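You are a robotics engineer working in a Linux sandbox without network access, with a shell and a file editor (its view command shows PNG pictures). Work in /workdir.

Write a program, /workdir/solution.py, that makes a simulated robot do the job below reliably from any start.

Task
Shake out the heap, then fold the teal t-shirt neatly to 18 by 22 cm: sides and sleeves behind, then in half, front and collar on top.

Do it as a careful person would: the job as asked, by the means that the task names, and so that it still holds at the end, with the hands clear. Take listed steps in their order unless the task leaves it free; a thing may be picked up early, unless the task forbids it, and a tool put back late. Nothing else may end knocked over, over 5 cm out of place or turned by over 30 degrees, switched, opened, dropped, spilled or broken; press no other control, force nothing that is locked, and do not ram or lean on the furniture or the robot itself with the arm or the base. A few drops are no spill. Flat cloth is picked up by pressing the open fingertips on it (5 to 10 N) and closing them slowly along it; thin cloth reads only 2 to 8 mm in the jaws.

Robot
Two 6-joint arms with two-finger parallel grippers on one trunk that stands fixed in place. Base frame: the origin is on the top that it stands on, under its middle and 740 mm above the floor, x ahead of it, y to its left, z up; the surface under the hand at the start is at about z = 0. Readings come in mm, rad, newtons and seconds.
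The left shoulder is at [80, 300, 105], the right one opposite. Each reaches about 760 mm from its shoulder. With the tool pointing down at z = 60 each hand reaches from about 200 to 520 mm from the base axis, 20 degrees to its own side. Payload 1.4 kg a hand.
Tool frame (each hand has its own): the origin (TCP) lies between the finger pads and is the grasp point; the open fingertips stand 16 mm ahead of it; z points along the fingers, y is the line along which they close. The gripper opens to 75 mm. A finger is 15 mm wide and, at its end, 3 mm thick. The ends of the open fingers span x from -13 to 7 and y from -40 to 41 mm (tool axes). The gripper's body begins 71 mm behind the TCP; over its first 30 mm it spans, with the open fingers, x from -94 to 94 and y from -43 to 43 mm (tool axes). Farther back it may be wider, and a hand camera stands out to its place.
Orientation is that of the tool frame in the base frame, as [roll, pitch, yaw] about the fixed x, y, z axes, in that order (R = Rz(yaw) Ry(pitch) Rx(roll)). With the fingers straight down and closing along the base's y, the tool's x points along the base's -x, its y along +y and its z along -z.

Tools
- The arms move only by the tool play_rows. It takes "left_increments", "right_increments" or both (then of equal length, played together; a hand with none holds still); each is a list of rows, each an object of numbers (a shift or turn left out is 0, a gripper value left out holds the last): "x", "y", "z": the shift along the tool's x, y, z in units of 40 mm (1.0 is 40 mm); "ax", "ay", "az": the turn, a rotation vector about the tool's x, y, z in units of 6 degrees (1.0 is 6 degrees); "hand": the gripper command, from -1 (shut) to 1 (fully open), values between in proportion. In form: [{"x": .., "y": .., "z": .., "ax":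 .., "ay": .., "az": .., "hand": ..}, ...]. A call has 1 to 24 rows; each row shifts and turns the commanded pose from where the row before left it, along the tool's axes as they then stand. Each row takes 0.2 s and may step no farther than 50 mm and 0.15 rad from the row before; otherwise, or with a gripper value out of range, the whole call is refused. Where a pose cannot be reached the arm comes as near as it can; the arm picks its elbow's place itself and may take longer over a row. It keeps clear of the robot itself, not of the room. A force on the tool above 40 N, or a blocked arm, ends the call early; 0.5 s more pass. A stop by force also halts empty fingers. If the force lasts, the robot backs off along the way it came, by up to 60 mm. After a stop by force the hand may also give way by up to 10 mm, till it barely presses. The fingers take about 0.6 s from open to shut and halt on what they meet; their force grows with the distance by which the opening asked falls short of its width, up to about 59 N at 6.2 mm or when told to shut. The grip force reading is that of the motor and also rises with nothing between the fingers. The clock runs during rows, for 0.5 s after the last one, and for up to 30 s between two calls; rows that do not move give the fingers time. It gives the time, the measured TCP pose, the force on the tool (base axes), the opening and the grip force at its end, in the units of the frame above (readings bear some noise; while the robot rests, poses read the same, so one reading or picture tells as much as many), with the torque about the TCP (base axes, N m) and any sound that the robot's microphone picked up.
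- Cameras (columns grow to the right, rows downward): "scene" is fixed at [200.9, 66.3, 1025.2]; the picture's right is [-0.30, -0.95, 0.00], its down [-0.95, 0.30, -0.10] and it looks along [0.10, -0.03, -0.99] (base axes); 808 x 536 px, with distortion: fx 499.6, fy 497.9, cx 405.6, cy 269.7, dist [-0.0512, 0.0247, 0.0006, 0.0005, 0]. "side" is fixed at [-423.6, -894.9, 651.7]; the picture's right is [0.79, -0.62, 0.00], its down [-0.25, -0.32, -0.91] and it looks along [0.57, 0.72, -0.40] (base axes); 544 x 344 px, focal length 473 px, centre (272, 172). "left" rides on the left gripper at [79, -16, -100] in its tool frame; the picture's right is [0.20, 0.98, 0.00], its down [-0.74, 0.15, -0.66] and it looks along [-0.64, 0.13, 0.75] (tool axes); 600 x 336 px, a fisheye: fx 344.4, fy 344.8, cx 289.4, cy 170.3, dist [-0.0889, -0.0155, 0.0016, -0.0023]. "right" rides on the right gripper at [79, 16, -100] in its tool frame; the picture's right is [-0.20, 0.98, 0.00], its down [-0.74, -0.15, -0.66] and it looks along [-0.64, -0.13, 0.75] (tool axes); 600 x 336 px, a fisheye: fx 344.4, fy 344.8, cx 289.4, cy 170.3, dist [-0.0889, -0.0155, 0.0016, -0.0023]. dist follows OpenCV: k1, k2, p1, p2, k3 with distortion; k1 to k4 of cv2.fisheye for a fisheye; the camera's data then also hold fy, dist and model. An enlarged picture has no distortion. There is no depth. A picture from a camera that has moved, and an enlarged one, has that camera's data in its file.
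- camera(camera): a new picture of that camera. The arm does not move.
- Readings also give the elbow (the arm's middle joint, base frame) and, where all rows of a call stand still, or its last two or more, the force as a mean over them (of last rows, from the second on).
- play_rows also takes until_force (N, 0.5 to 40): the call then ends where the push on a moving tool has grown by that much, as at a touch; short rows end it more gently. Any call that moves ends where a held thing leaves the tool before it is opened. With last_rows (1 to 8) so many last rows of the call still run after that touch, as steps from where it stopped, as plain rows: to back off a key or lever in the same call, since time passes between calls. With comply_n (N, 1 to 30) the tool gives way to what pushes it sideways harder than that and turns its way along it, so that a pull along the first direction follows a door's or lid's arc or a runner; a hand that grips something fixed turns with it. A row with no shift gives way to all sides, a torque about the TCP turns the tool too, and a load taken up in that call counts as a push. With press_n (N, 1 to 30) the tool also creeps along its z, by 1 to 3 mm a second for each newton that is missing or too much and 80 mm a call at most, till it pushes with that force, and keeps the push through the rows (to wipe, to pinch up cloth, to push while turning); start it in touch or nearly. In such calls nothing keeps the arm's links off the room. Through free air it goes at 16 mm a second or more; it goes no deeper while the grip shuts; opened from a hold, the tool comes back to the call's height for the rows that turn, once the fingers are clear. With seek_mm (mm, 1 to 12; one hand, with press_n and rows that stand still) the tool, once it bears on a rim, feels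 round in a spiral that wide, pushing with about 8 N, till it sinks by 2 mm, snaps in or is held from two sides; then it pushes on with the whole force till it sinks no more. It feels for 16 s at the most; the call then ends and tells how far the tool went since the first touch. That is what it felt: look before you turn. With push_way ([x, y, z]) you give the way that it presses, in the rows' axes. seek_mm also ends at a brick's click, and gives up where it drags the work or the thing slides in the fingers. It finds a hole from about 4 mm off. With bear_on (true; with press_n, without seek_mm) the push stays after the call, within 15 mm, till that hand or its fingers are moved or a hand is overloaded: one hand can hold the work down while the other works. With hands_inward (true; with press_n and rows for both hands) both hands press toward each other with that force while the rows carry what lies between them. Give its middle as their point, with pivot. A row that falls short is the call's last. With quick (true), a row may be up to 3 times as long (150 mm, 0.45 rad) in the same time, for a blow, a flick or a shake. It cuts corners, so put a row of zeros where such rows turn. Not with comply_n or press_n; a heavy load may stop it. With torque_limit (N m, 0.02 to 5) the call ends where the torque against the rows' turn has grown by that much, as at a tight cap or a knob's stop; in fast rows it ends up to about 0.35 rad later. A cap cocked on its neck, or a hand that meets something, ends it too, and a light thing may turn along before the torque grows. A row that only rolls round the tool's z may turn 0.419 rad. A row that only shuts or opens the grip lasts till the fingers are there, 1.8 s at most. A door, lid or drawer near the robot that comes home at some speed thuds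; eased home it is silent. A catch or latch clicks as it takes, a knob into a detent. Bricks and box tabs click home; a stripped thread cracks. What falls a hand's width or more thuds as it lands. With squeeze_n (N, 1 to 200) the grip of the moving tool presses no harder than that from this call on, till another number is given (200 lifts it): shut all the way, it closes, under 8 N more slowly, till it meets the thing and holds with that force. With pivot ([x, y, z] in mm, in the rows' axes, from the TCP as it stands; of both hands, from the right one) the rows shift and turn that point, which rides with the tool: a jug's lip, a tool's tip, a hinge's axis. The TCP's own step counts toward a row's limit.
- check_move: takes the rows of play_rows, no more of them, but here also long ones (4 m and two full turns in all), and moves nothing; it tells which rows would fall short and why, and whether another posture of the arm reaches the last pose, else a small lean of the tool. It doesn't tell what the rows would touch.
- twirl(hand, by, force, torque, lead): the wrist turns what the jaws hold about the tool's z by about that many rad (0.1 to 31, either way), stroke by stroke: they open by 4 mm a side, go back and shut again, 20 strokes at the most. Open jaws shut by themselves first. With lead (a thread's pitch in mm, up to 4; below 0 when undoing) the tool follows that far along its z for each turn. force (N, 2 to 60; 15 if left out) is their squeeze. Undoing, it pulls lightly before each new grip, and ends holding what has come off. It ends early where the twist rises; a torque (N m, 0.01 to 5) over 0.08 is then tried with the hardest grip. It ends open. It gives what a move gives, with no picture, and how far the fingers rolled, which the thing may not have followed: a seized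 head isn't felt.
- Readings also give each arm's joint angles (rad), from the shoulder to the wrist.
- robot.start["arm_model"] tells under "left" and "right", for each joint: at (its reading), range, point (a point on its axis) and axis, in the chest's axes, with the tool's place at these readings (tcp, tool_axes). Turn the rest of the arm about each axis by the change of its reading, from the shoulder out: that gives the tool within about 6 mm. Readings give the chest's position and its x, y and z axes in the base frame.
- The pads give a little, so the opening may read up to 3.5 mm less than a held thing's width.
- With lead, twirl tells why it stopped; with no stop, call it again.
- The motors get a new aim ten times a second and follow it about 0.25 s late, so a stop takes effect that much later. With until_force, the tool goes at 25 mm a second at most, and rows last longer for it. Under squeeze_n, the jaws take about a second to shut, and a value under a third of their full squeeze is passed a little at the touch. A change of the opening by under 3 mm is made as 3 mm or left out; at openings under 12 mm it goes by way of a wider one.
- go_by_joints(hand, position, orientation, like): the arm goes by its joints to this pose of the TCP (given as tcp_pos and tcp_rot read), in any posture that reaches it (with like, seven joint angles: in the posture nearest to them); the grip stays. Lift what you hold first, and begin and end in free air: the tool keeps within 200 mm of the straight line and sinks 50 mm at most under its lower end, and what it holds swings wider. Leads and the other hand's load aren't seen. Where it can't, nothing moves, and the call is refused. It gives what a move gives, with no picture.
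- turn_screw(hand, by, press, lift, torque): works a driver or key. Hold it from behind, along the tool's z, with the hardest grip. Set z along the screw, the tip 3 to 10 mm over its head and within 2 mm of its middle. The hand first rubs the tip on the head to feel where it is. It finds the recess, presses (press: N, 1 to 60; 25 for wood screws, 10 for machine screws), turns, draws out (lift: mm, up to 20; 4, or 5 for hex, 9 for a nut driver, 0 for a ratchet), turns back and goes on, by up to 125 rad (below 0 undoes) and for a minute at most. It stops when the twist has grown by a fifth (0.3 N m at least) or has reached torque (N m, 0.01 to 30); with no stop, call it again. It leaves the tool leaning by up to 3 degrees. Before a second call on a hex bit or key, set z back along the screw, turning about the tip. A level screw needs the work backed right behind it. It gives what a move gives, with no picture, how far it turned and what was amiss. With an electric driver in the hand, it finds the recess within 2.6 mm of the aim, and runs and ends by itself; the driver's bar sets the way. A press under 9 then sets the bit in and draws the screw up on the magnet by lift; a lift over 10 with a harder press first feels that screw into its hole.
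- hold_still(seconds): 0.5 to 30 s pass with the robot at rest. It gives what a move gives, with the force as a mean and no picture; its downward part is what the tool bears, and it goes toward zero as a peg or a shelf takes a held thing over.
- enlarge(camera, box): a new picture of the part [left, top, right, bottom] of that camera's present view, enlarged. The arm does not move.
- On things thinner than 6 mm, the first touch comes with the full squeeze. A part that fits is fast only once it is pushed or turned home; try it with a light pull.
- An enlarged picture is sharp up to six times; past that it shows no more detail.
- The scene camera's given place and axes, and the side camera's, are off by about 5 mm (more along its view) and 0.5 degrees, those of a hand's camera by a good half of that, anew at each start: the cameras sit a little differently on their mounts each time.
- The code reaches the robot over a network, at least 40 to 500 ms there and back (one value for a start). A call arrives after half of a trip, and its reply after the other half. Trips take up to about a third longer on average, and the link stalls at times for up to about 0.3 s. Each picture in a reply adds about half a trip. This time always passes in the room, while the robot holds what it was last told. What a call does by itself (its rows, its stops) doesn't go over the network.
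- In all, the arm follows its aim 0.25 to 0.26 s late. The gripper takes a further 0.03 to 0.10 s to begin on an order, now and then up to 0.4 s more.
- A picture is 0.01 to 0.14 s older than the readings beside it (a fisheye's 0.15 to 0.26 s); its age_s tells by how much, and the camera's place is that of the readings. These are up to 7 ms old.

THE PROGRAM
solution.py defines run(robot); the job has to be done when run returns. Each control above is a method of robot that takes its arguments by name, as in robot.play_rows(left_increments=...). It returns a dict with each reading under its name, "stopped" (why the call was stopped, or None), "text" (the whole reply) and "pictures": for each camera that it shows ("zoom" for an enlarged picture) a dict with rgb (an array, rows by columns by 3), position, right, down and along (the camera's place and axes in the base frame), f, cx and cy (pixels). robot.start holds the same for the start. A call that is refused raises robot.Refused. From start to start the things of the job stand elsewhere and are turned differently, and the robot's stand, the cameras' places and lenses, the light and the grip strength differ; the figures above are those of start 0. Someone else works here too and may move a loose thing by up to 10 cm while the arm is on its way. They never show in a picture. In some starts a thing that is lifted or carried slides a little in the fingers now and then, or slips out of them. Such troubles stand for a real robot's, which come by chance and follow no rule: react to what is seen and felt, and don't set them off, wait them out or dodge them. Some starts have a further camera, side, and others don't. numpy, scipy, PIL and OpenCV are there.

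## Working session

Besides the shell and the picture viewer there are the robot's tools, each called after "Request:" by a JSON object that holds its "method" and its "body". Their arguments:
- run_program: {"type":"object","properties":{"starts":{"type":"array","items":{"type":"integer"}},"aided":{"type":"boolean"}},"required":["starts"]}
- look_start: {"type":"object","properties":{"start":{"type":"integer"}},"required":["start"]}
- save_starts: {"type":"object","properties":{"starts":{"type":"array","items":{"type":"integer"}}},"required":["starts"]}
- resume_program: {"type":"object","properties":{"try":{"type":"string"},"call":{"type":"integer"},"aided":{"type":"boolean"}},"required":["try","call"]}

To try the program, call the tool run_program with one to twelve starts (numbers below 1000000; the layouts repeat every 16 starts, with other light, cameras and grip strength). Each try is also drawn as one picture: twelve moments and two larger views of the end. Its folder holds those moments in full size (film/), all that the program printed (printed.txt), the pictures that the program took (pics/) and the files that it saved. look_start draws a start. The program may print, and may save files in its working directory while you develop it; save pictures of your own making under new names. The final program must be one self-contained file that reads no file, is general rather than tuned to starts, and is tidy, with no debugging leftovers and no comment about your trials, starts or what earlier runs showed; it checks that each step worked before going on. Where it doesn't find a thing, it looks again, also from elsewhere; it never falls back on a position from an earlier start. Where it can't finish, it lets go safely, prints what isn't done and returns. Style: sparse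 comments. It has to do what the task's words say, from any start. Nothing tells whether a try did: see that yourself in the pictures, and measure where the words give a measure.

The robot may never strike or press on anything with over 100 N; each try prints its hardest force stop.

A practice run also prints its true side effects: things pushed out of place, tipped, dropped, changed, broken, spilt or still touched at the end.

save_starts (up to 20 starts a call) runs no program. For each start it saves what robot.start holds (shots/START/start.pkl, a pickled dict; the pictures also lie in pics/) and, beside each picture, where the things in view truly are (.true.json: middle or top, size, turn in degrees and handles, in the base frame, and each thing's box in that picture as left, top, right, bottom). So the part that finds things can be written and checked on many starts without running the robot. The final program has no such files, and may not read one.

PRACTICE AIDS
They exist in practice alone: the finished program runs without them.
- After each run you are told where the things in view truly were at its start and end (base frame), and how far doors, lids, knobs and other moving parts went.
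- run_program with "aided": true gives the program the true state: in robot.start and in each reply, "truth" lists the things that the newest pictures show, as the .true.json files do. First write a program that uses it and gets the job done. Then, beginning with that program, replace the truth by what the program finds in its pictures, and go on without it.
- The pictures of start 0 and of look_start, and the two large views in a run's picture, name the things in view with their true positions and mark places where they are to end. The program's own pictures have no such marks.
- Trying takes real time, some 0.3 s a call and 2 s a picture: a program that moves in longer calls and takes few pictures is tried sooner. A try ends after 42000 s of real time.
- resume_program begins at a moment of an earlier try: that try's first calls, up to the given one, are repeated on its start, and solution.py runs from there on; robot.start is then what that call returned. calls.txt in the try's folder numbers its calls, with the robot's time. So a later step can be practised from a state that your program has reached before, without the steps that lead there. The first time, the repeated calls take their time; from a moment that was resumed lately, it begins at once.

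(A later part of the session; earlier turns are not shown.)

View /tmp/b.png

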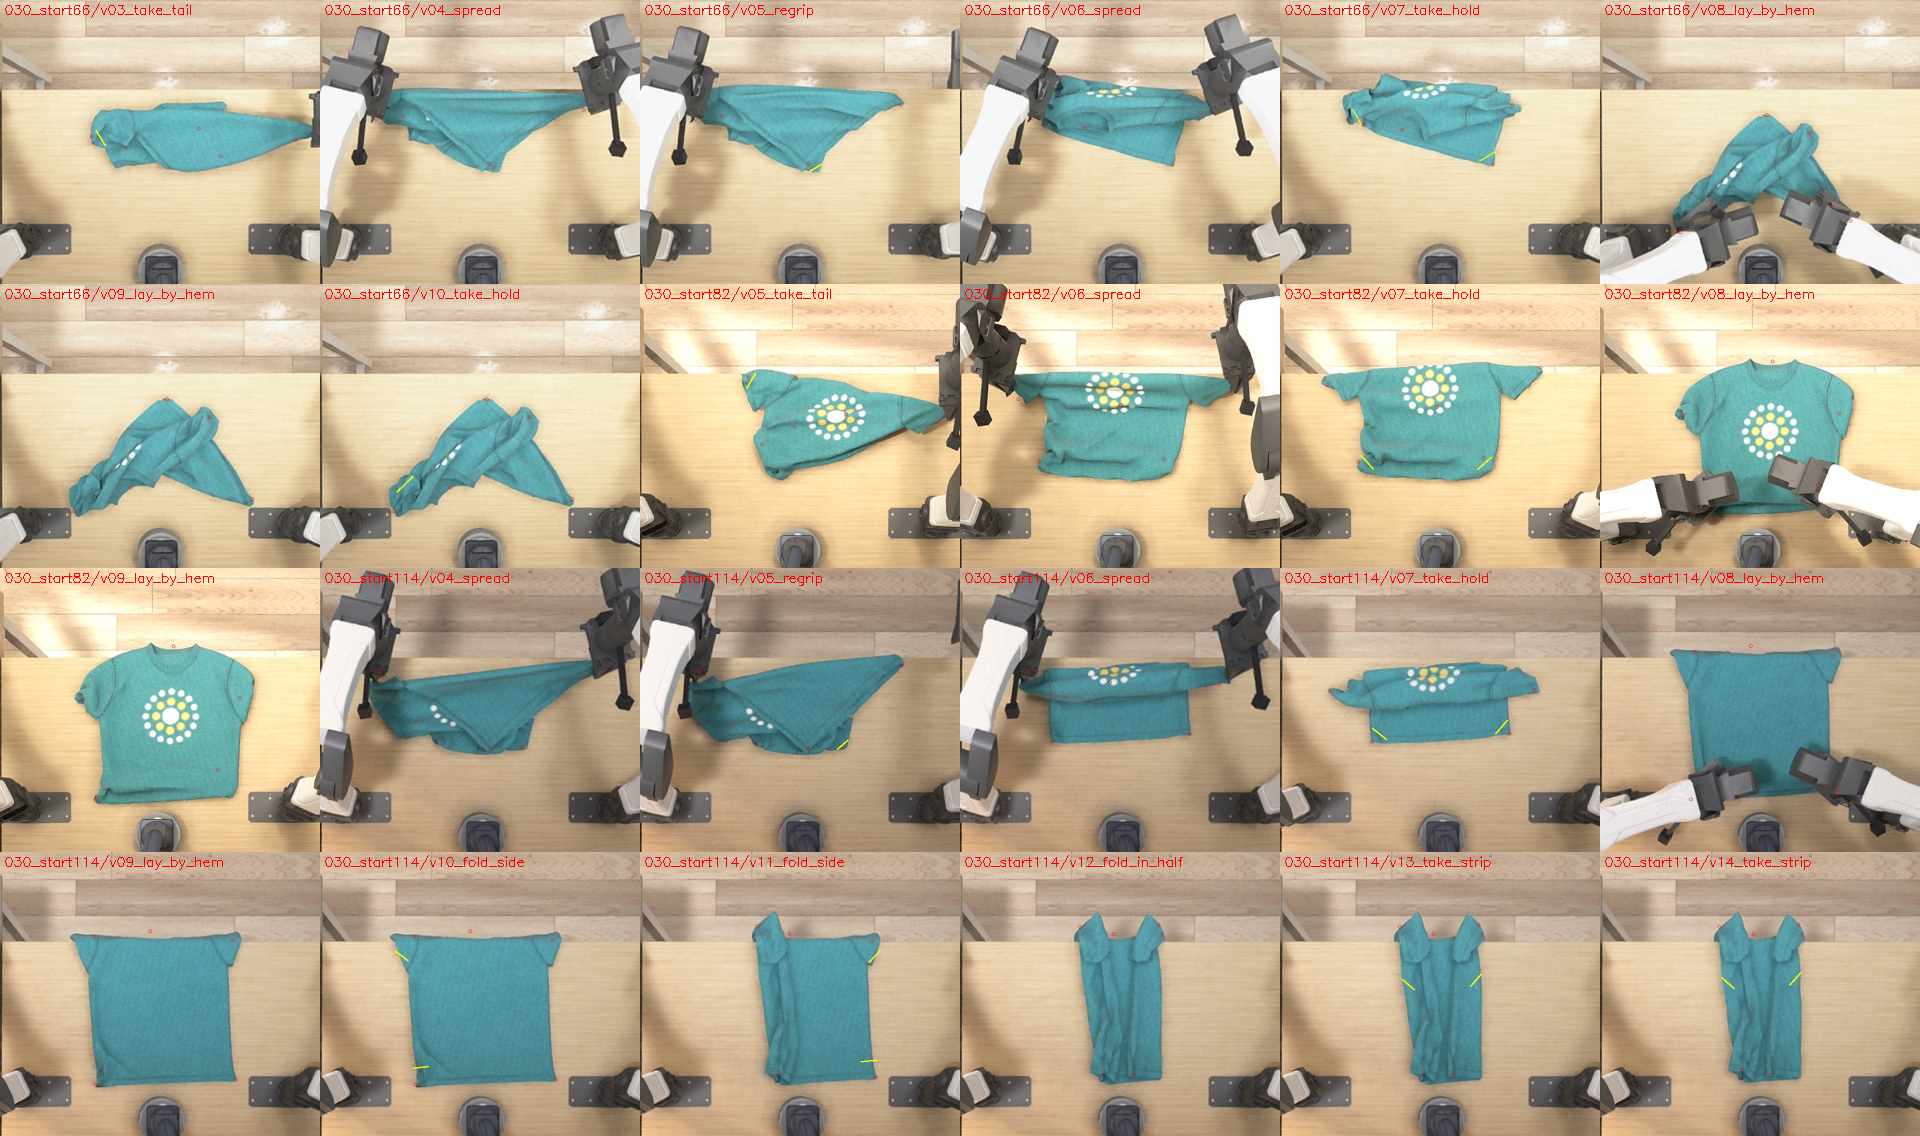

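```bash
cd /workdir; wc -l dev/*.py; sed -n 1,330p dev/part1.py
```

```text
    27 dev/clr.py
    29 dev/exp.py
    63 dev/exp2.py
    12 dev/exp_fold.py
    36 dev/fake.py
    23 dev/fake2.py
    19 dev/fake3.py
    33 dev/fit.py
    24 dev/fit2.py
    32 dev/geo.py
    98 dev/hook.py
    98 dev/lib0.py
    81 dev/lib1.py
   147 dev/lib2.py
    14 dev/mont.py
     9 dev/off.py
   641 dev/part1.py
   446 dev/part1_v1.py
   479 dev/part1_v2.py
   580 dev/part1_v3.py
   616 dev/part1_v4.py
   631 dev/part1_v5.py
   635 dev/part1_v6.py
   641 dev/part1_v7.py
   398 dev/part2.py
   349 dev/part2_v1.py
   315 dev/part2_v2.py
   330 dev/part2_v3.py
   407 dev/part2_v4.py
   414 dev/part2_v5.py
   413 dev/part2_v6.py
   398 dev/part2_v7.py
    11 dev/synth.py
    22 dev/top.py
  8471 total
"""Shake out a heaped t-shirt and fold it to 18 by 22 cm, front and collar on top.

Lengths are in mm in the base frame. Poses are those of the fingertips.
"""
import re
from collections import namedtuple
from contextlib import suppress

import cv2
import numpy as np
from scipy.spatial.transform import Rotation
from scipy.stats import theilslopes

FOLDED_WIDTH, FOLDED_LENGTH = 180.0, 220.0
STRIP_WIDTH = FOLDED_WIDTH - 8  # the two halves never lie quite flush
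SHIRT_LENGTH = 2 * FOLDED_LENGTH - 12
LAST_BEGINNING, LAST_SHAKE = 450.0, 620.0  # seconds on the clock

SIDES = ("left", "right")
SIGN = {"left": 1.0, "right": -1.0}
OTHER = {"left": "right", "right": "left"}
UP = np.array([0.0, 0.0, 1.0])

Pose = namedtuple("Pose", "tip axes gap", defaults=[None])


class Setback(Exception):
    """A step did not work out; the job goes on from what is then seen and felt."""


def unit(vector):
    return np.asarray(vector, float) / max(np.linalg.norm(vector), 1e-9)


def angle(vector):
    return np.arctan2(vector[1], vector[0])


def heading(turn):
    return np.array([np.cos(turn), np.sin(turn)])


def spin(vector):
    return cv2.Rodrigues(np.asarray(vector, float))[0]


def turn_between(axes, other):
    return Rotation.from_matrix(axes.T @ other).as_rotvec()


def at(xy, z):
    return np.array([xy[0], xy[1], z], float)


def swing(start, end, low, rows):
    """Places and heights of a pinch that turns cloth over; it rises steeply, or the cloth would only slide."""
    high = max(0.45 * (start - end), 64)
    turned = (np.pi - np.arcsin(low / high)) * np.arange(1, rows + 1) / rows
    return np.c_[start + (end - start) * (1 - np.cos(turned)) / (1 - np.cos(turned[-1])), high * np.sin(turned)]


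def straight(places, values, least=-np.inf, most=np.inf):
    """A line through the credible values, despite strays; level if they lie close together."""
    credible = (values > least) & (values < most)
    places, values = places[credible], values[credible]
    if len(places) < 5:
        return np.poly1d([0.0])
    slope = theilslopes(values, places)[0] if np.ptp(places) > 80 else 0.0
    return np.poly1d([slope, np.median(values - slope * places)])


# ---------------------------------------------------------------- arm geometry

UPPER_ARM, FOREARM, WRIST, ELBOW_BEND = 264.0, 252.3, 74.0, 0.2403
TCP_TO_TIP = np.array([-3.0, 0.0, 16.0])
TIP_TO_WRIST = np.array([-41.0, 0.0, -182.3])
# Balls round fingertips, fingers, rail, motor and camera, then wrist motor, wrist, elbow and links.
HAND_BALLS = np.array([[0, 0, -12], [-27, 0, -51], [-59, 0, -100], [-41, 0, -156], [82, 0, -116]], float)
RADII = np.array([25, 34, 42, 33, 26, 36, 38, 48] + [36] * 3 + [48] * 3, float)


def shoulder(side):
    return np.array([60.0, 300.0 * SIGN[side], 105.0])


def azimuth(side, point):
    return angle(np.asarray(point)[:2] - shoulder(side)[:2])


def radius(side, point):
    return np.hypot(*(point - shoulder(side))[:2])


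def tool_axes(toward, tilt):
    """Fingers tilted from straight down toward a heading; they close level, across it."""
    return spin(UP * toward) @ spin([0.0, np.pi - tilt, 0.0])


def mirrored_axes(side, toward, tilt, roll):
    """Tool axes from degrees as they are for the left hand; the right hand gets their mirror image."""
    toward, tilt, roll = np.radians([toward * SIGN[side], tilt, roll * SIGN[side]])
    return tool_axes(toward, tilt) @ spin(UP * roll)


def posture(side, tip, axes):
    """How far the joints are from their ends, and the centres of the arm's balls."""
    wrist, root, fingers = tip + axes @ TIP_TO_WRIST, shoulder(side), axes[:, 2]
    q1 = azimuth(side, wrist)
    out, across = at(heading(q1), 0), at(heading(q1 + np.pi / 2), 0)
    pitch = (np.arctan2(fingers @ out, fingers[2]) + 0.4 * np.pi) % (2 * np.pi) - 0.4 * np.pi
    link = out * np.sin(pitch) + UP * np.cos(pitch)
    inner = out * np.cos(pitch) - UP * np.sin(pitch)
    joint = wrist - WRIST * link
    ahead, above = (joint - root) @ out - 20, joint[2] - root[2]
    reach = np.hypot(ahead, above)
    bend = np.arccos(np.clip((reach**2 - UPPER_ARM**2 - FOREARM**2) / (2 * UPPER_ARM * FOREARM), -1, 1))
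    q2 = np.arctan2(ahead, above) - np.arctan2(FOREARM * np.sin(bend), UPPER_ARM + FOREARM * np.cos(bend))
    q3 = bend + ELBOW_BEND
    q5 = np.arcsin(np.clip(fingers @ across, -1, 1))
    q6 = np.arctan2(axes[:, 0] @ np.cross(fingers, inner), axes[:, 0] @ inner)
    slack = min((UPPER_ARM + FOREARM - reach) / 150, q2 + 1.536, 2.059 - q2, 3.054 - q3,
                1.536 - abs(pitch - q2 - q3), 1.536 - abs(q5), 2.059 - abs(q6), 2.0 - abs(q1),
                ((wrist - root) @ out - 25) / 150)
    elbow = root + 20 * out + UPPER_ARM * (out * np.sin(q2) + UP * np.cos(q2))
    links = [elbow + np.outer([0.25, 0.5, 0.75], end - elbow) for end in (joint, root + 20 * out)]
    return slack, np.vstack([HAND_BALLS @ axes.T + tip, wrist - 72 * inner, joint, elbow, *links]), q6


def room(side, tip, axes, wall):
    """Least leeway to joint ends, wall, table, camera post and arm base (rad, or 100 mm)."""
    slack, balls, _ = posture(side, tip, axes)
    x, y, z = balls[:8].T
    gaps = [wall - (balls[1:, 0] + RADII[1:]).max(), wall - tip[0] - 8,
            (balls[2:, 2] - RADII[2:]).min() + 8,
            (np.hypot(x + np.maximum(z - 100, 0) / 2, y) - RADII[:8] - np.interp(z, [60, 90], [50, 32])).min(),
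            (np.hypot(*(balls - shoulder(side))[:8, :2].T) - RADII[:8])[z < 170].min(initial=999) - 65,
            radius(side, tip) - 125]
    return min(slack, min(gaps) / 100)


def between(balls, others):
    return (np.linalg.norm(balls[:, None] - others, axis=2) - RADII[:, None] - RADII).min()


def leant(side, tip, axes, wall, need):
    """The axes, leant in the arm's plane as little as gives the leeway needed."""
    hinge = at(heading(azimuth(side, tip) - np.pi / 2), 0)
    best, most = axes, -np.inf
    for lean in sorted(np.arange(-0.8, 2.2, 0.04), key=abs):
        tried = spin(hinge * lean) @ axes
        leeway = room(side, tip, tried, wall)
        if leeway >= need:
            return tried
        if leeway > most + 0.004:
            best, most = tried, leeway
    return best


def pinch_axes(side, xy, closing, wall, other_arm):
    """Best axes for a pinch that closes along about this heading, or None if out of reach."""
    tip, best, least = at(xy, 0), None, np.inf
    for off in np.linspace(-0.5, 0.5, 5):
        for toward in (closing + off - np.pi / 2, closing + off + np.pi / 2):
            for tilt in np.radians([0, 7, 14, 21, 28, 34, -7, -14, -21, -28]):
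                axes = tool_axes(toward, tilt)
                _, balls, roll = posture(side, tip, axes)
                cost = abs(tilt) + 0.15 * abs(roll) + 1.5 * abs(off)
                if cost > least:
                    continue
                leeway = min(room(side, tip, axes, wall), posture(side, tip + 40 * UP, axes)[0],
                             between(balls, other_arm) / 200)
                cost += 20 * max(0.0, 0.12 - leeway)
                if leeway > 0.02 and cost < least:
                    best, least = axes, cost
    return best


# ---------------------------------------------------------------- moving

class Arms:
    """Plays way points as rows and keeps track of the commanded poses."""

    def __init__(self, robot, wall):
        self.robot, self.state, self.wall = robot, robot.start, wall
        self.aim = {side: self.pose(side) for side in SIDES}

    def pose(self, side):
        axes = Rotation.from_euler("xyz", self.state[side + "_tcp_rot"]).as_matrix()
        return Pose(np.array(self.state[side + "_tcp_pos"]) + axes @ TCP_TO_TIP, axes)

    def tip(self, side):
        return self.pose(side).tip

    def lag(self, side):
        return self.aim[side].tip - self.tip(side)

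    def swivel_lag(self, side):
        """The part of the lag that comes from friction in the first joint; it lasts through a descent."""
        across = at(heading(azimuth(side, self.tip(side)) + np.pi / 2), 0)
        return across * np.clip(self.lag(side) @ across, -14, 14)

    def balls(self, side):
        return posture(side, *self.pose(side)[:2])[1]

    def holds(self, side):
        return 0.3 < self.state[side + "_opening"] < 20

    def free(self, side, tip, gap=None, tilt=0.0):
        """A pose with the fingers in the arm's plane, as near to this tilt as it can hold them there."""
        tip = np.array(tip, float)
        return Pose(tip, leant(side, tip, tool_axes(azimuth(side, tip), tilt), self.wall, 0.1), gap)

    def like(self, side, tip, axes=None, gap=None):
        """A pose with the given or present axes, leant only if the place calls for it."""
        tip = np.array(tip, float)
        return Pose(tip, leant(side, tip, self.aim[side].axes if axes is None else axes, self.wall, 0.02), gap)

    def parked(self, side, gap=None):
        return self.free(side, [290, 410 * SIGN[side], 165], gap)

    def pair(self, x, half_span, z, **pace):
        return dict({side: self.free(side, [x, half_span * SIGN[side], z]) for side in SIDES}, **pace)

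    def path(self, steps):
        """Poses row by row, round the arm's base. A step holds a pose per side, and "rows" or "pace" in mm a row."""
        sides = [side for side in SIDES if any(side in step for step in steps)]
        poses = {side: [self.aim[side]] for side in sides}
        for step in steps:
            legs, rows = {}, 1
            for side in sides:
                start = poses[side][-1]._replace(gap=None)
                end = step.get(side, start)
                # Turns are taken relative to the arm's plane, so the wrist never goes the long way round.
                first, last = (spin(-UP * azimuth(side, pose.tip)) @ pose.axes for pose in (start, end))
                legs[side] = start, end, first, turn_between(first, last)
                turn = max(np.linalg.norm(legs[side][3]), np.linalg.norm(turn_between(start.axes, end.axes)))
                rows = max(rows, np.linalg.norm(end.tip - start.tip) / step.get("pace", 70), turn / 0.24)
            rows = step.get("rows") or int(np.ceil(rows))
            for side, (start, end, first, turn) in legs.items():
                nearest = min(175, radius(side, start.tip), radius(side, end.tip))
                for share in np.arange(1, rows) / rows:
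                    tip = start.tip + (end.tip - start.tip) * share
                    tip += max(0, nearest - radius(side, tip)) * at(heading(azimuth(side, tip)), 0)
                    axes = spin(UP * azimuth(side, tip)) @ first @ spin(turn * share)
                    poses[side].append(self.like(side, tip, axes, end.gap) if side in step else start)
                poses[side].append(end)
        return {side: row_poses[1:] for side, row_poses in poses.items()}

    @staticmethod
    def row(start, end, longest=148.0, widest=0.44):
        """A row from one pose toward another, the pose it ends in, and whether it needs haste."""
        turn = turn_between(start.axes, end.axes)
        turn *= min(1, widest / (np.linalg.norm(turn) + 1e-9))
        axes, tcp = start.axes @ spin(turn), start.tip - start.axes @ TCP_TO_TIP
        shift = start.axes.T @ (end.tip - axes @ TCP_TO_TIP - tcp)
        shift *= min(1, longest / (np.linalg.norm(shift) + 1e-9))
        row = dict(zip(("x", "y", "z", "ax", "ay", "az"), np.r_[shift / 40, np.degrees(turn) / 6].tolist()))
        if end.gap is not None:
            row["hand"] = end.gap / 37.5 - 1
        quick = np.linalg.norm(shift) > 49.5 or np.linalg.norm(turn) > 0.148
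        return row, Pose(tcp + start.axes @ shift + axes @ TCP_TO_TIP, axes), bool(quick)

    def reaches(self, *steps):
        """Asks the robot whether it can go through the steps."""
        rows = {}
        for side, poses in self.path(steps).items():
            poses = [self.aim[side]] + poses[::-(len(poses) // 24 + 1)][::-1]
            rows[side + "_increments"] = [self.row(*leg, 999, 9)[0] for leg in zip(poses, poses[1:])]
        return "fall short" not in self.robot.check_move(**rows)["text"]

    def move(self, *steps, holding=()):
        """Go through the steps; raises Setback if stopped, short of the end, or empty-handed."""
        path = self.path(steps)
        for first in range(0, len(next(iter(path.values()))), 24):
            rows, quick, before = {side + "_increments": [] for side in path}, False, dict(self.aim)
            for side, poses in path.items():
                for pose in poses[first:first + 24]:
                    row, self.aim[side], long = self.row(self.aim[side], pose)
                    rows[side + "_increments"].append(row)
                    quick |= long
            try:
                self.state = self.robot.play_rows(quick=quick, **rows)
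            except self.robot.Refused as refusal:
                self.aim = before
                raise Setback(f"a move was refused: {refusal}")
            if self.state["stopped"]:
                self.aim.update({side: self.pose(side) for side in path})
                raise Setback(f"a move ended early: {self.state['stopped']}")
            short = dict(re.findall(r"(left|right) hand out of reach\D*(\d+)", self.state["text"]))
            if short:
                last = first + min(map(int, short.values())) - 1
                for side, poses in path.items():
                    self.aim[side] = self.pose(side) if side in short else poses[last]._replace(gap=None)
                if any(np.linalg.norm(self.aim[side].tip - poses[-1].tip) > 25 for side, poses in path.items()):
                    raise Setback("a move fell short")
        for side in holding:
            if not self.holds(side):
                raise Setback(f"the {side} hand holds no cloth")


# ---------------------------------------------------------------- seeing

CORNER = np.array([-40.0, -520.0])  # place of the top view's first pixel; a pixel is 1 mm
VIEW_SHAPE = (700, 1040)
CLOTH_HEIGHT = 5.0


def disc(size):
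    return cv2.getStructuringElement(cv2.MORPH_ELLIPSE, (2 * size + 1, 2 * size + 1))


def project(picture, points):
    rays = (points - picture["position"]) @ np.array([picture["right"], picture["down"], picture["along"]]).T
    x, y = rays[..., 0] / rays[..., 2], rays[..., 1] / rays[..., 2]
    k1, k2, p1, p2, k3 = picture.get("dist", np.zeros(5))
    r2 = x * x + y * y
    gain = 1 + r2 * (k1 + r2 * (k2 + r2 * k3))
    x, y = x * gain + 2 * p1 * x * y + p2 * (r2 + 2 * x * x), y * gain + p1 * (r2 + 2 * y * y) + 2 * p2 * x * y
    return np.dstack([picture["cx"] + picture["f"] * x,
                      picture["cy"] + picture.get("fy", picture["f"]) * y]).astype(np.float32)


class Overhead:
    """Turns the scene camera's pictures into top views, set right by the arms' base plates."""

    def __init__(self, picture):
        self.eye = np.array(picture["position"])
        self.set_up(picture, 0, 1)
        grey = self.top_view(picture).mean(axis=2, dtype=np.float32)
        plates = [found for found in (self.find_plate(grey, SIGN[side]) for side in SIDES) if found]
```

```bash
cd /workdir; sed -n 330,800p dev/part1.py
```

```text
        plates = [found for found in (self.find_plate(grey, SIGN[side]) for side in SIDES) if found]
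        if plates:
            (true, seen), (true_2, seen_2) = plates[0], plates[-1]
            scale = (seen - seen_2) / (true - true_2) if len(plates) == 2 else 1
            self.set_up(picture, seen - true * scale, scale)
        self.table_edge = self.find_edge(self.top_view(picture))

    def set_up(self, picture, shift, scale):
        x, y = np.indices(VIEW_SHAPE) + CORNER[:, None, None]
        seen = (x + 1j * y) * scale + shift
        self.lookup = project(picture, np.dstack([seen.real, seen.imag, np.full(VIEW_SHAPE, CLOTH_HEIGHT)]))
        self.covered = ((self.lookup > 1) & (self.lookup < np.array(picture["rgb"].shape[1::-1]) - 2)).all(axis=2)

    def top_view(self, picture):
        return cv2.remap(picture["rgb"], self.lookup, None, cv2.INTER_CUBIC, borderMode=cv2.BORDER_REPLICATE)

    def find_plate(self, grey, sign, reach=28):
        """True and seen place of a base plate's inner end, as complex numbers."""
        x, y = np.mgrid[15:106, 188:237]
        plate = (abs(x - 60) <= 34) & (y >= 200) & (np.hypot(abs(x - 60) - 20, y - 210) > 3)
        pattern = cv2.GaussianBlur(np.float32(~plate), (0, 0), 1.2)[:, ::int(sign)]
        row, column = int(15 - CORNER[0]) - reach, int(min(188 * sign, 236 * sign) - CORNER[1]) - reach
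        window = np.s_[row:row + 91 + 2 * reach, column:column + 49 + 2 * reach]
        match = cv2.matchTemplate(grey[window], np.ascontiguousarray(pattern), cv2.TM_CCOEFF_NORMED)
        down, across = np.unravel_index(match.argmax(), match.shape)
        if match.max() < 0.8 or self.covered[window][down:down + 91, across:across + 49].mean() < 0.85:
            return None
        true = complex(60, 205 * sign)
        return true, true + complex(down - reach, across - reach)

    def find_edge(self, top):
        """The table's far edge: the nearest sharp line right across, or a change of hue just before it."""
        strip = np.s_[:, int(-170 - CORNER[1]):int(170 - CORNER[1])]
        shade = np.log(cv2.GaussianBlur(np.float32(top), (0, 0), 1.0)[strip] + 20)
        change = shade[6:] - shade[:-6]
        x = np.arange(len(change)) + 3 + CORNER[0]
        sharp = np.linalg.norm(np.median(change, axis=1), axis=1) > 0.19
        end = x[(x > 330) & (sharp | (self.covered[strip][3:-3].mean(axis=1) < 0.6))].min(initial=620)
        tinted = abs(np.median(change @ [0, -1.15, 1], axis=1)) > 0.023
        return x[tinted & (x > end - 90) & (x < end - 9)].min(initial=end) + 3


class View:
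    """The shirt's silhouette in a top view, and what the arms hide."""

    def __init__(self, overhead, picture, arms):
        self.top = overhead.top_view(picture)
        red, green, _ = cv2.split(cv2.GaussianBlur(np.float32(self.top), (0, 0), 1.0))
        teal = self.teal = np.uint8(((green - red) / (green + red + 20) > 0.13) & overhead.covered)
        outlines = cv2.findContours(cv2.morphologyEx(teal, cv2.MORPH_OPEN, disc(2)),
                                    cv2.RETR_EXTERNAL, cv2.CHAIN_APPROX_NONE)[0]
        outlines = sorted((line for line in outlines if cv2.contourArea(line) > 1500), key=cv2.contourArea)
        self.cloth = cv2.drawContours(np.zeros_like(teal), outlines, -1, 1, cv2.FILLED)
        self.points = np.argwhere(self.cloth) + CORNER
        self.outline = np.vstack([np.zeros((0, 2))] + [line[:, 0, ::-1] for line in outlines]) + CORNER
        self.print_area = int((cv2.erode(self.cloth, disc(6)) > teal).sum())

        hidden = np.uint8(~overhead.covered)
        for side in SIDES:
            balls = np.vstack([arms.balls(side)[:8], shoulder(side)])
            gain = (overhead.eye[2] - CLOTH_HEIGHT) / (overhead.eye[2] - balls[:, 2])
            pixels = (overhead.eye[:2] + (balls - overhead.eye)[:, :2] * gain[:, None] - CORNER)[:, ::-1]
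            for a, b, size in ((0, 1, 22), (1, 2, 45), (2, 3, 40), (4, 4, 28), (3, 5, 38), (3, 6, 38),
                                 (6, 7, 40), (7, 7, 55), (7, 8, 42)):
                cv2.line(hidden, *(tuple(map(int, pixels[end])) for end in (a, b)), 1, int(2 * size * gain[b]))
        self.hidden = hidden > self.cloth
        self.in_view = self.sample(cv2.dilate(np.uint8(self.hidden), disc(5)), self.outline) == 0
        self.table_edge = overhead.table_edge
        self.overhangs = self.points[:, 0].max(initial=0) > self.table_edge - 8

    @staticmethod
    def sample(image, points):
        index = np.clip(np.round(points - CORNER).astype(int), 0, np.array(VIEW_SHAPE) - 1)
        return image[index[..., 0], index[..., 1]]

    def inward(self, place):
        return unit(self.points[np.hypot(*(self.points - place).T) < 45].mean(axis=0) - place)

    def corners(self, merit, depth):
        """Pinch places and closing headings at the outline's points of most merit, best first."""
        merit = merit - 1000.0 * ~self.in_view
        for _ in range(6):
            place = self.outline[merit.argmax()]
            inward = self.inward(place)
            yield place + depth * inward, angle(inward) + np.pi / 2
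            merit = np.where(np.hypot(*(self.outline - place).T) < 70, -np.inf, merit)

    def sharpness(self, scale=15):
        return 0.5 - self.sample(cv2.GaussianBlur(np.float32(self.cloth), (0, 0), scale), self.outline)

    def lobes(self, shun=None):
        """Parts that stick out of the heap and are wide enough to pinch by themselves."""
        bulk = cv2.morphologyEx(self.cloth, cv2.MORPH_OPEN, disc(48))
        wide = cv2.dilate(cv2.morphologyEx(self.cloth, cv2.MORPH_OPEN, disc(14)), disc(2))
        if bulk.any():
            merit = self.sample(cv2.distanceTransform(1 - bulk, cv2.DIST_L2, 5), self.outline)
        else:
            merit = np.hypot(*(self.outline - self.points.mean(axis=0)).T)
        merit = (merit + 150 * self.sharpness()) * self.sample(wide, self.outline)
        if shun is not None:
            merit = merit - 500 * (np.hypot(*(self.outline - shun[:2]).T) < 100)
        return self.corners(merit, 15)

    def tail(self, hand):
        merit = np.hypot(*(self.outline - hand[:2]).T) + 150 * self.sharpness()
        return next(self.corners(merit, 21))

    def hanging_corners(self, hand, other):
        """Corners of the cloth that trails from two hands, those on the first hand's side favoured."""
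        along = unit(hand[:2] - other[:2])
        offset = self.outline - (hand[:2] + other[:2]) / 2
        depth = abs(offset @ [along[1], -along[0]])
        merit = depth + 0.1 * offset @ along + 600 * self.sharpness(18)
        return self.corners(merit - 300 * (depth < 0.55 * depth.max()), 10)

    def square_end(self):
        """Left and right corner of a hem-like square end that faces the robot, and how well it fits."""
        signs = np.where(self.cloth, 1.0, -1.0) * ~self.hidden
        signs = np.pad(np.float32(signs[::4, ::4]), 50)
        x, y = 4.0 * np.mgrid[-50:51, -50:51]
        best = (-1.0, None)
        for turn in np.radians(np.arange(-40, 41, 2.5)):
            ahead, across = heading(turn), heading(turn + np.pi / 2)
            deep, wide = x * ahead[0] + y * ahead[1], abs(x * across[0] + y * across[1])
            for half in (135, 143, 151, 159):
                inside = np.minimum(deep, half - wide)
                pattern = np.float32(np.sign(inside) * (abs(abs(inside) - 12) < 8) * (deep < 110))
                match = cv2.matchTemplate(signs, pattern / abs(pattern).sum(), cv2.TM_CCORR)
                if match.max() > best[0]:
                    middle = 4 * np.array(np.unravel_index(match.argmax(), match.shape)) + CORNER
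                    best = match.max(), {side: middle + SIGN[side] * half * across for side in SIDES}
        return best[1], best[0]

    def extreme(self, near, within, way):
        """The outline's point farthest along a way within a circle, or the circle's centre."""
        points = self.outline[np.hypot(*(self.outline - near).T) < within]
        if not len(points):
            return near
        return points[points @ way > (points @ way).max() - 1.5].mean(axis=0)

    def neck(self, near):
        """The middle between the collar's two points."""
        return np.mean([self.extreme(near + [0, 65 * sign], 60, unit([1, 0.2 * sign])) for sign in SIGN.values()], axis=0)

    def border(self, origin, along, outward, first, last):
        """Stations along a line and how far out the cloth reaches there; hidden ones are left out."""
        s, out = (self.outline - origin) @ along, (self.outline - origin) @ outward
        bands = (np.flatnonzero(abs(s - station) < 3) for station in np.arange(first, last, 6))
        found = np.array([band[out[band].argmax()] for band in bands if len(band)], int)
        found = found[self.in_view[found]]
        return s[found], out[found]

    def packet(self):
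        """Area of the silhouette's hull, and of the print that shows well inside it."""
        hull = cv2.convexHull(np.int32(self.outline - CORNER)[:, ::-1].copy())
        inside = cv2.fillConvexPoly(np.zeros_like(self.teal), hull, 1)
        return inside.sum(), (cv2.erode(inside, disc(15)) > self.teal).sum()

    def differs(self, earlier):
        return cv2.erode(np.uint8((self.cloth > earlier.cloth) & ~earlier.hidden), disc(5)).sum() > 400


class Frame:
    """Axes of the shirt lying lengthwise: s from the hem toward the collar, v to the left."""

    def __init__(self, view, folded=(), half_width=None):
        near, far = view.points[:, 0].min(initial=999), view.points[:, 0].max(initial=0)
        if far - near < 200:
            raise Setback("the shirt does not lie lengthwise")
        self.origin, self.along, self.across = np.array([near, 0.0]), heading(0), heading(np.pi / 2)
        edges = {side: SIGN[side] * straight(*self.side(view, side, 380 if side in folded else 220)) for side in SIDES}
        middle, self.half_width = (edges["left"] + edges["right"]) / 2, (edges["left"] - edges["right"]) / 2
        if len(folded) == 1:
            middle = edges[OTHER[folded[0]]] + SIGN[folded[0]] * half_width
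        waist, neck = self.world(110, middle(110)), self.world(far - near, middle(far - near))
        if len(folded) < 2 and not view.overhangs:
            neck = view.neck(neck)
        self.origin, self.along = waist, unit(neck - waist)
        self.across = heading(angle(self.along) + np.pi / 2)
        self.origin = self.world(-straight(*self.end(view, -1))(0), 0)
        s, v = self.local(view.points).T
        self.length = SHIRT_LENGTH if view.overhangs else s[abs(v) < 70].max(initial=0)
        self.crease_length = min(self.length - 45, view.table_edge - 65 - self.origin[0])

    def local(self, points):
        return (points - self.origin) @ np.array([self.along, self.across]).T

    def world(self, s, v):
        return self.origin + s * self.along + v * self.across

    def side(self, view, side, last, first=25):
        return view.border(self.origin, self.along, self.across * SIGN[side], first, last)

    def end(self, view, sign):
        return view.border(self.origin, self.across, self.along * sign, -66, 67)

    def reach(self, view, side, s):
        """How far the cloth reaches to one side at a station, or beside it where that is hidden."""
        for span in (6, 18, 36, 72):
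            out = self.side(view, side, s + span + 1, s - span)[1]
            if len(out):
                return out.max()
        raise Setback("the shirt's edge is not to be seen")


# ---------------------------------------------------------------- folds

class SideFold:
    """One hand turns the sleeve over while the other comes across and turns the edge near the hem.

    Places are pairs of distance from the shirt's middle and height.
    """

    POSTURES = (45, 17, -41), (45, 13, -45), (38, 10, -41), (60, 12, -41), (75, 8, -35), (92, 0, -33)
    # Depths of the two pinches, and tilt of the crossing hand, whose outer finger has to scrape the table.
    PINCHES = (5, 8, -5), (11, 7, -12), (16, 13, 2)

    def __init__(self, arms, view, frame, side, stance):
        self.arms, self.frame, self.side, self.helper = arms, frame, side, OTHER[side]
        near, self.lean, self.toward = stance
        on_table = view.table_edge - 32 - frame.world(0, 180 * SIGN[side])[0]
        self.station = {side: min(frame.length - 125, on_table), self.helper: near}
        edge = {hand: frame.reach(view, side, s) for hand, s in self.station.items()}
        self.grips = [self.step({hand: (edge[hand] - depth, 0) for hand, depth in zip((side, self.helper), depths)}, tilt / 45, 36)
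                      for *depths, tilt in self.PINCHES]
        self.cramped = between(*(posture(hand, *self.grips[0][hand][:2])[1] for hand in SIDES)) < 14

        # The second crease makes up for the first. The bunched sleeve takes up some cloth.
        opposite = straight(*frame.side(view, self.helper, frame.crease_length), most=115)
        line = {hand: np.clip(STRIP_WIDTH - opposite(s), 80, 92) if opposite(s) > 50 else STRIP_WIDTH / 2
                for hand, s in self.station.items()}
        self.arcs = {}
        for hand, taken_up, low in ((side, 40, 25), (self.helper, 13, 28)):
            start = edge[hand] - 13
            self.arcs[hand] = swing(start, min(2 * line[hand] - start + taken_up, start - 90), low, 9)
        self.end = {hand: arc[-1] for hand, arc in self.arcs.items()}

    def step(self, places, share=1, gap=None, **pace):
        sign, turn = SIGN[self.side], spin(UP * angle(self.frame.along))
        axes = {self.side: spin([sign * 0.14 * share, 0, 0]) @ mirrored_axes(self.side, self.toward, 12, 0),
                self.helper: spin([0, np.radians(self.lean), 0]) @ mirrored_axes(self.helper, -90, 45 * share, -90)}
        return dict({hand: self.arms.like(hand, at(self.frame.world(self.station[hand], v * sign), z), turn @ axes[hand], gap)
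                     for hand, (v, z) in places.items()}, **pace)

    def carry(self):
        return [self.step({hand: self.arcs[hand][row] for hand in SIDES}, (row + 1) / 9) for row in range(9)]

    def leave(self):
        """The fingers open a little and slide out inward, clear of the layer below."""
        sleeve, hem = self.end[self.side], self.end[self.helper]
        return [self.step(self.end, gap=28),
                self.step({self.side: sleeve + (-35, 0), self.helper: hem + (-28, 6)}, pace=15),
                self.step({self.side: (sleeve[0] + 10, 100), self.helper: (-100, 90)})]


class HalfFold:
    """Both hands carry the shoulders' corners to the hem, low, so that the sleeves stay in.

    Places are pairs of distance from the hem and height.
    """

    POSTURES = (-80, 26, 15), (-70, 26, 8), (-55, 28, 0), (-55, 16, 0), (-50, 4, 0)
    GRIP = -45, 33, 0

    def __init__(self, arms, frame, posture, short):
        self.arms, self.frame, self.posture = arms, frame, np.array(posture)
        self.held = {side: frame.local(arms.tip(side)[:2]) for side in SIDES}
        self.half_span = (self.held["left"][1] - self.held["right"][1]) / 2
        self.end = {side: np.array([2 * FOLDED_LENGTH + short - s, 18]) for side, (s, _) in self.held.items()}

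    @classmethod
    def grip(cls, arms, frame, places):
        return {side: arms.like(side, at(place, 0), spin(UP * angle(frame.along)) @ mirrored_axes(side, *cls.GRIP), 36)
                for side, place in places.items()}

    @staticmethod
    def shoulders(view, frame, depth):
        places = {}
        for side in SIDES:
            out = SIGN[side] * frame.across
            corner = view.extreme(frame.world(frame.length - 20, SIGN[side] * STRIP_WIDTH / 2), 45, unit(frame.along + 2 * out))
            places[side] = corner - depth * unit(frame.along + out)
        return places

    def step(self, places, share=1, gap=None, **pace):
        poses = {}
        for side, (s, z) in places.items():
            place = self.frame.world(s, self.held[side][1] * (1 - share) + SIGN[side] * self.half_span * share)
            # Near its own base a hand has to stand more upright.
            posture = self.posture - (0, np.clip(0.4 * (SIGN[side] * place[1] - 75), 0, self.posture[1]), 0)
            toward, tilt, lean = self.GRIP + (posture - self.GRIP) * share
            axes = spin([0, -np.radians(lean), 0]) @ mirrored_axes(side, toward, tilt, 0)
            poses[side] = self.arms.like(side, at(place, z), spin(UP * angle(self.frame.along) * (1 - share)) @ axes, gap)
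        return dict(poses, **pace)

    def carry(self):
        return [self.step({side: (self.held[side][0] - 64, 80) for side in SIDES}, 0.2, pace=30),
                self.step({side: self.end[side] + (87, 62) for side in SIDES}, 0.8, pace=30),
                self.step(self.end, pace=20)]

    def pleat(self, way):
        """From a hold halfway along the strip, lays its lower part in a pleat that shortens it."""
        self.end = {side: np.array([s - way, 34]) for side, (s, _) in self.held.items()}
        return [self.step({side: (s - 0.3 * way, 62) for side, (s, _) in self.held.items()}, 0.3, pace=20),
                self.step({side: self.end[side] + (10, 22) for side in SIDES}, 0.9, pace=20), self.step(self.end, pace=20)]

    def leave(self, slide=-22):
        end = self.end
        return [self.step(end, gap=22), self.step({side: end[side] + (slide, -3) for side in SIDES}, pace=12),
                {side: self.arms.like(side, [self.frame.world(end[side][0], 0)[0], 110 * SIGN[side], 90],
                                      mirrored_axes(side, -55, 18, 0)) for side in SIDES},
                self.arms.pair(230, 220, 120)]
```

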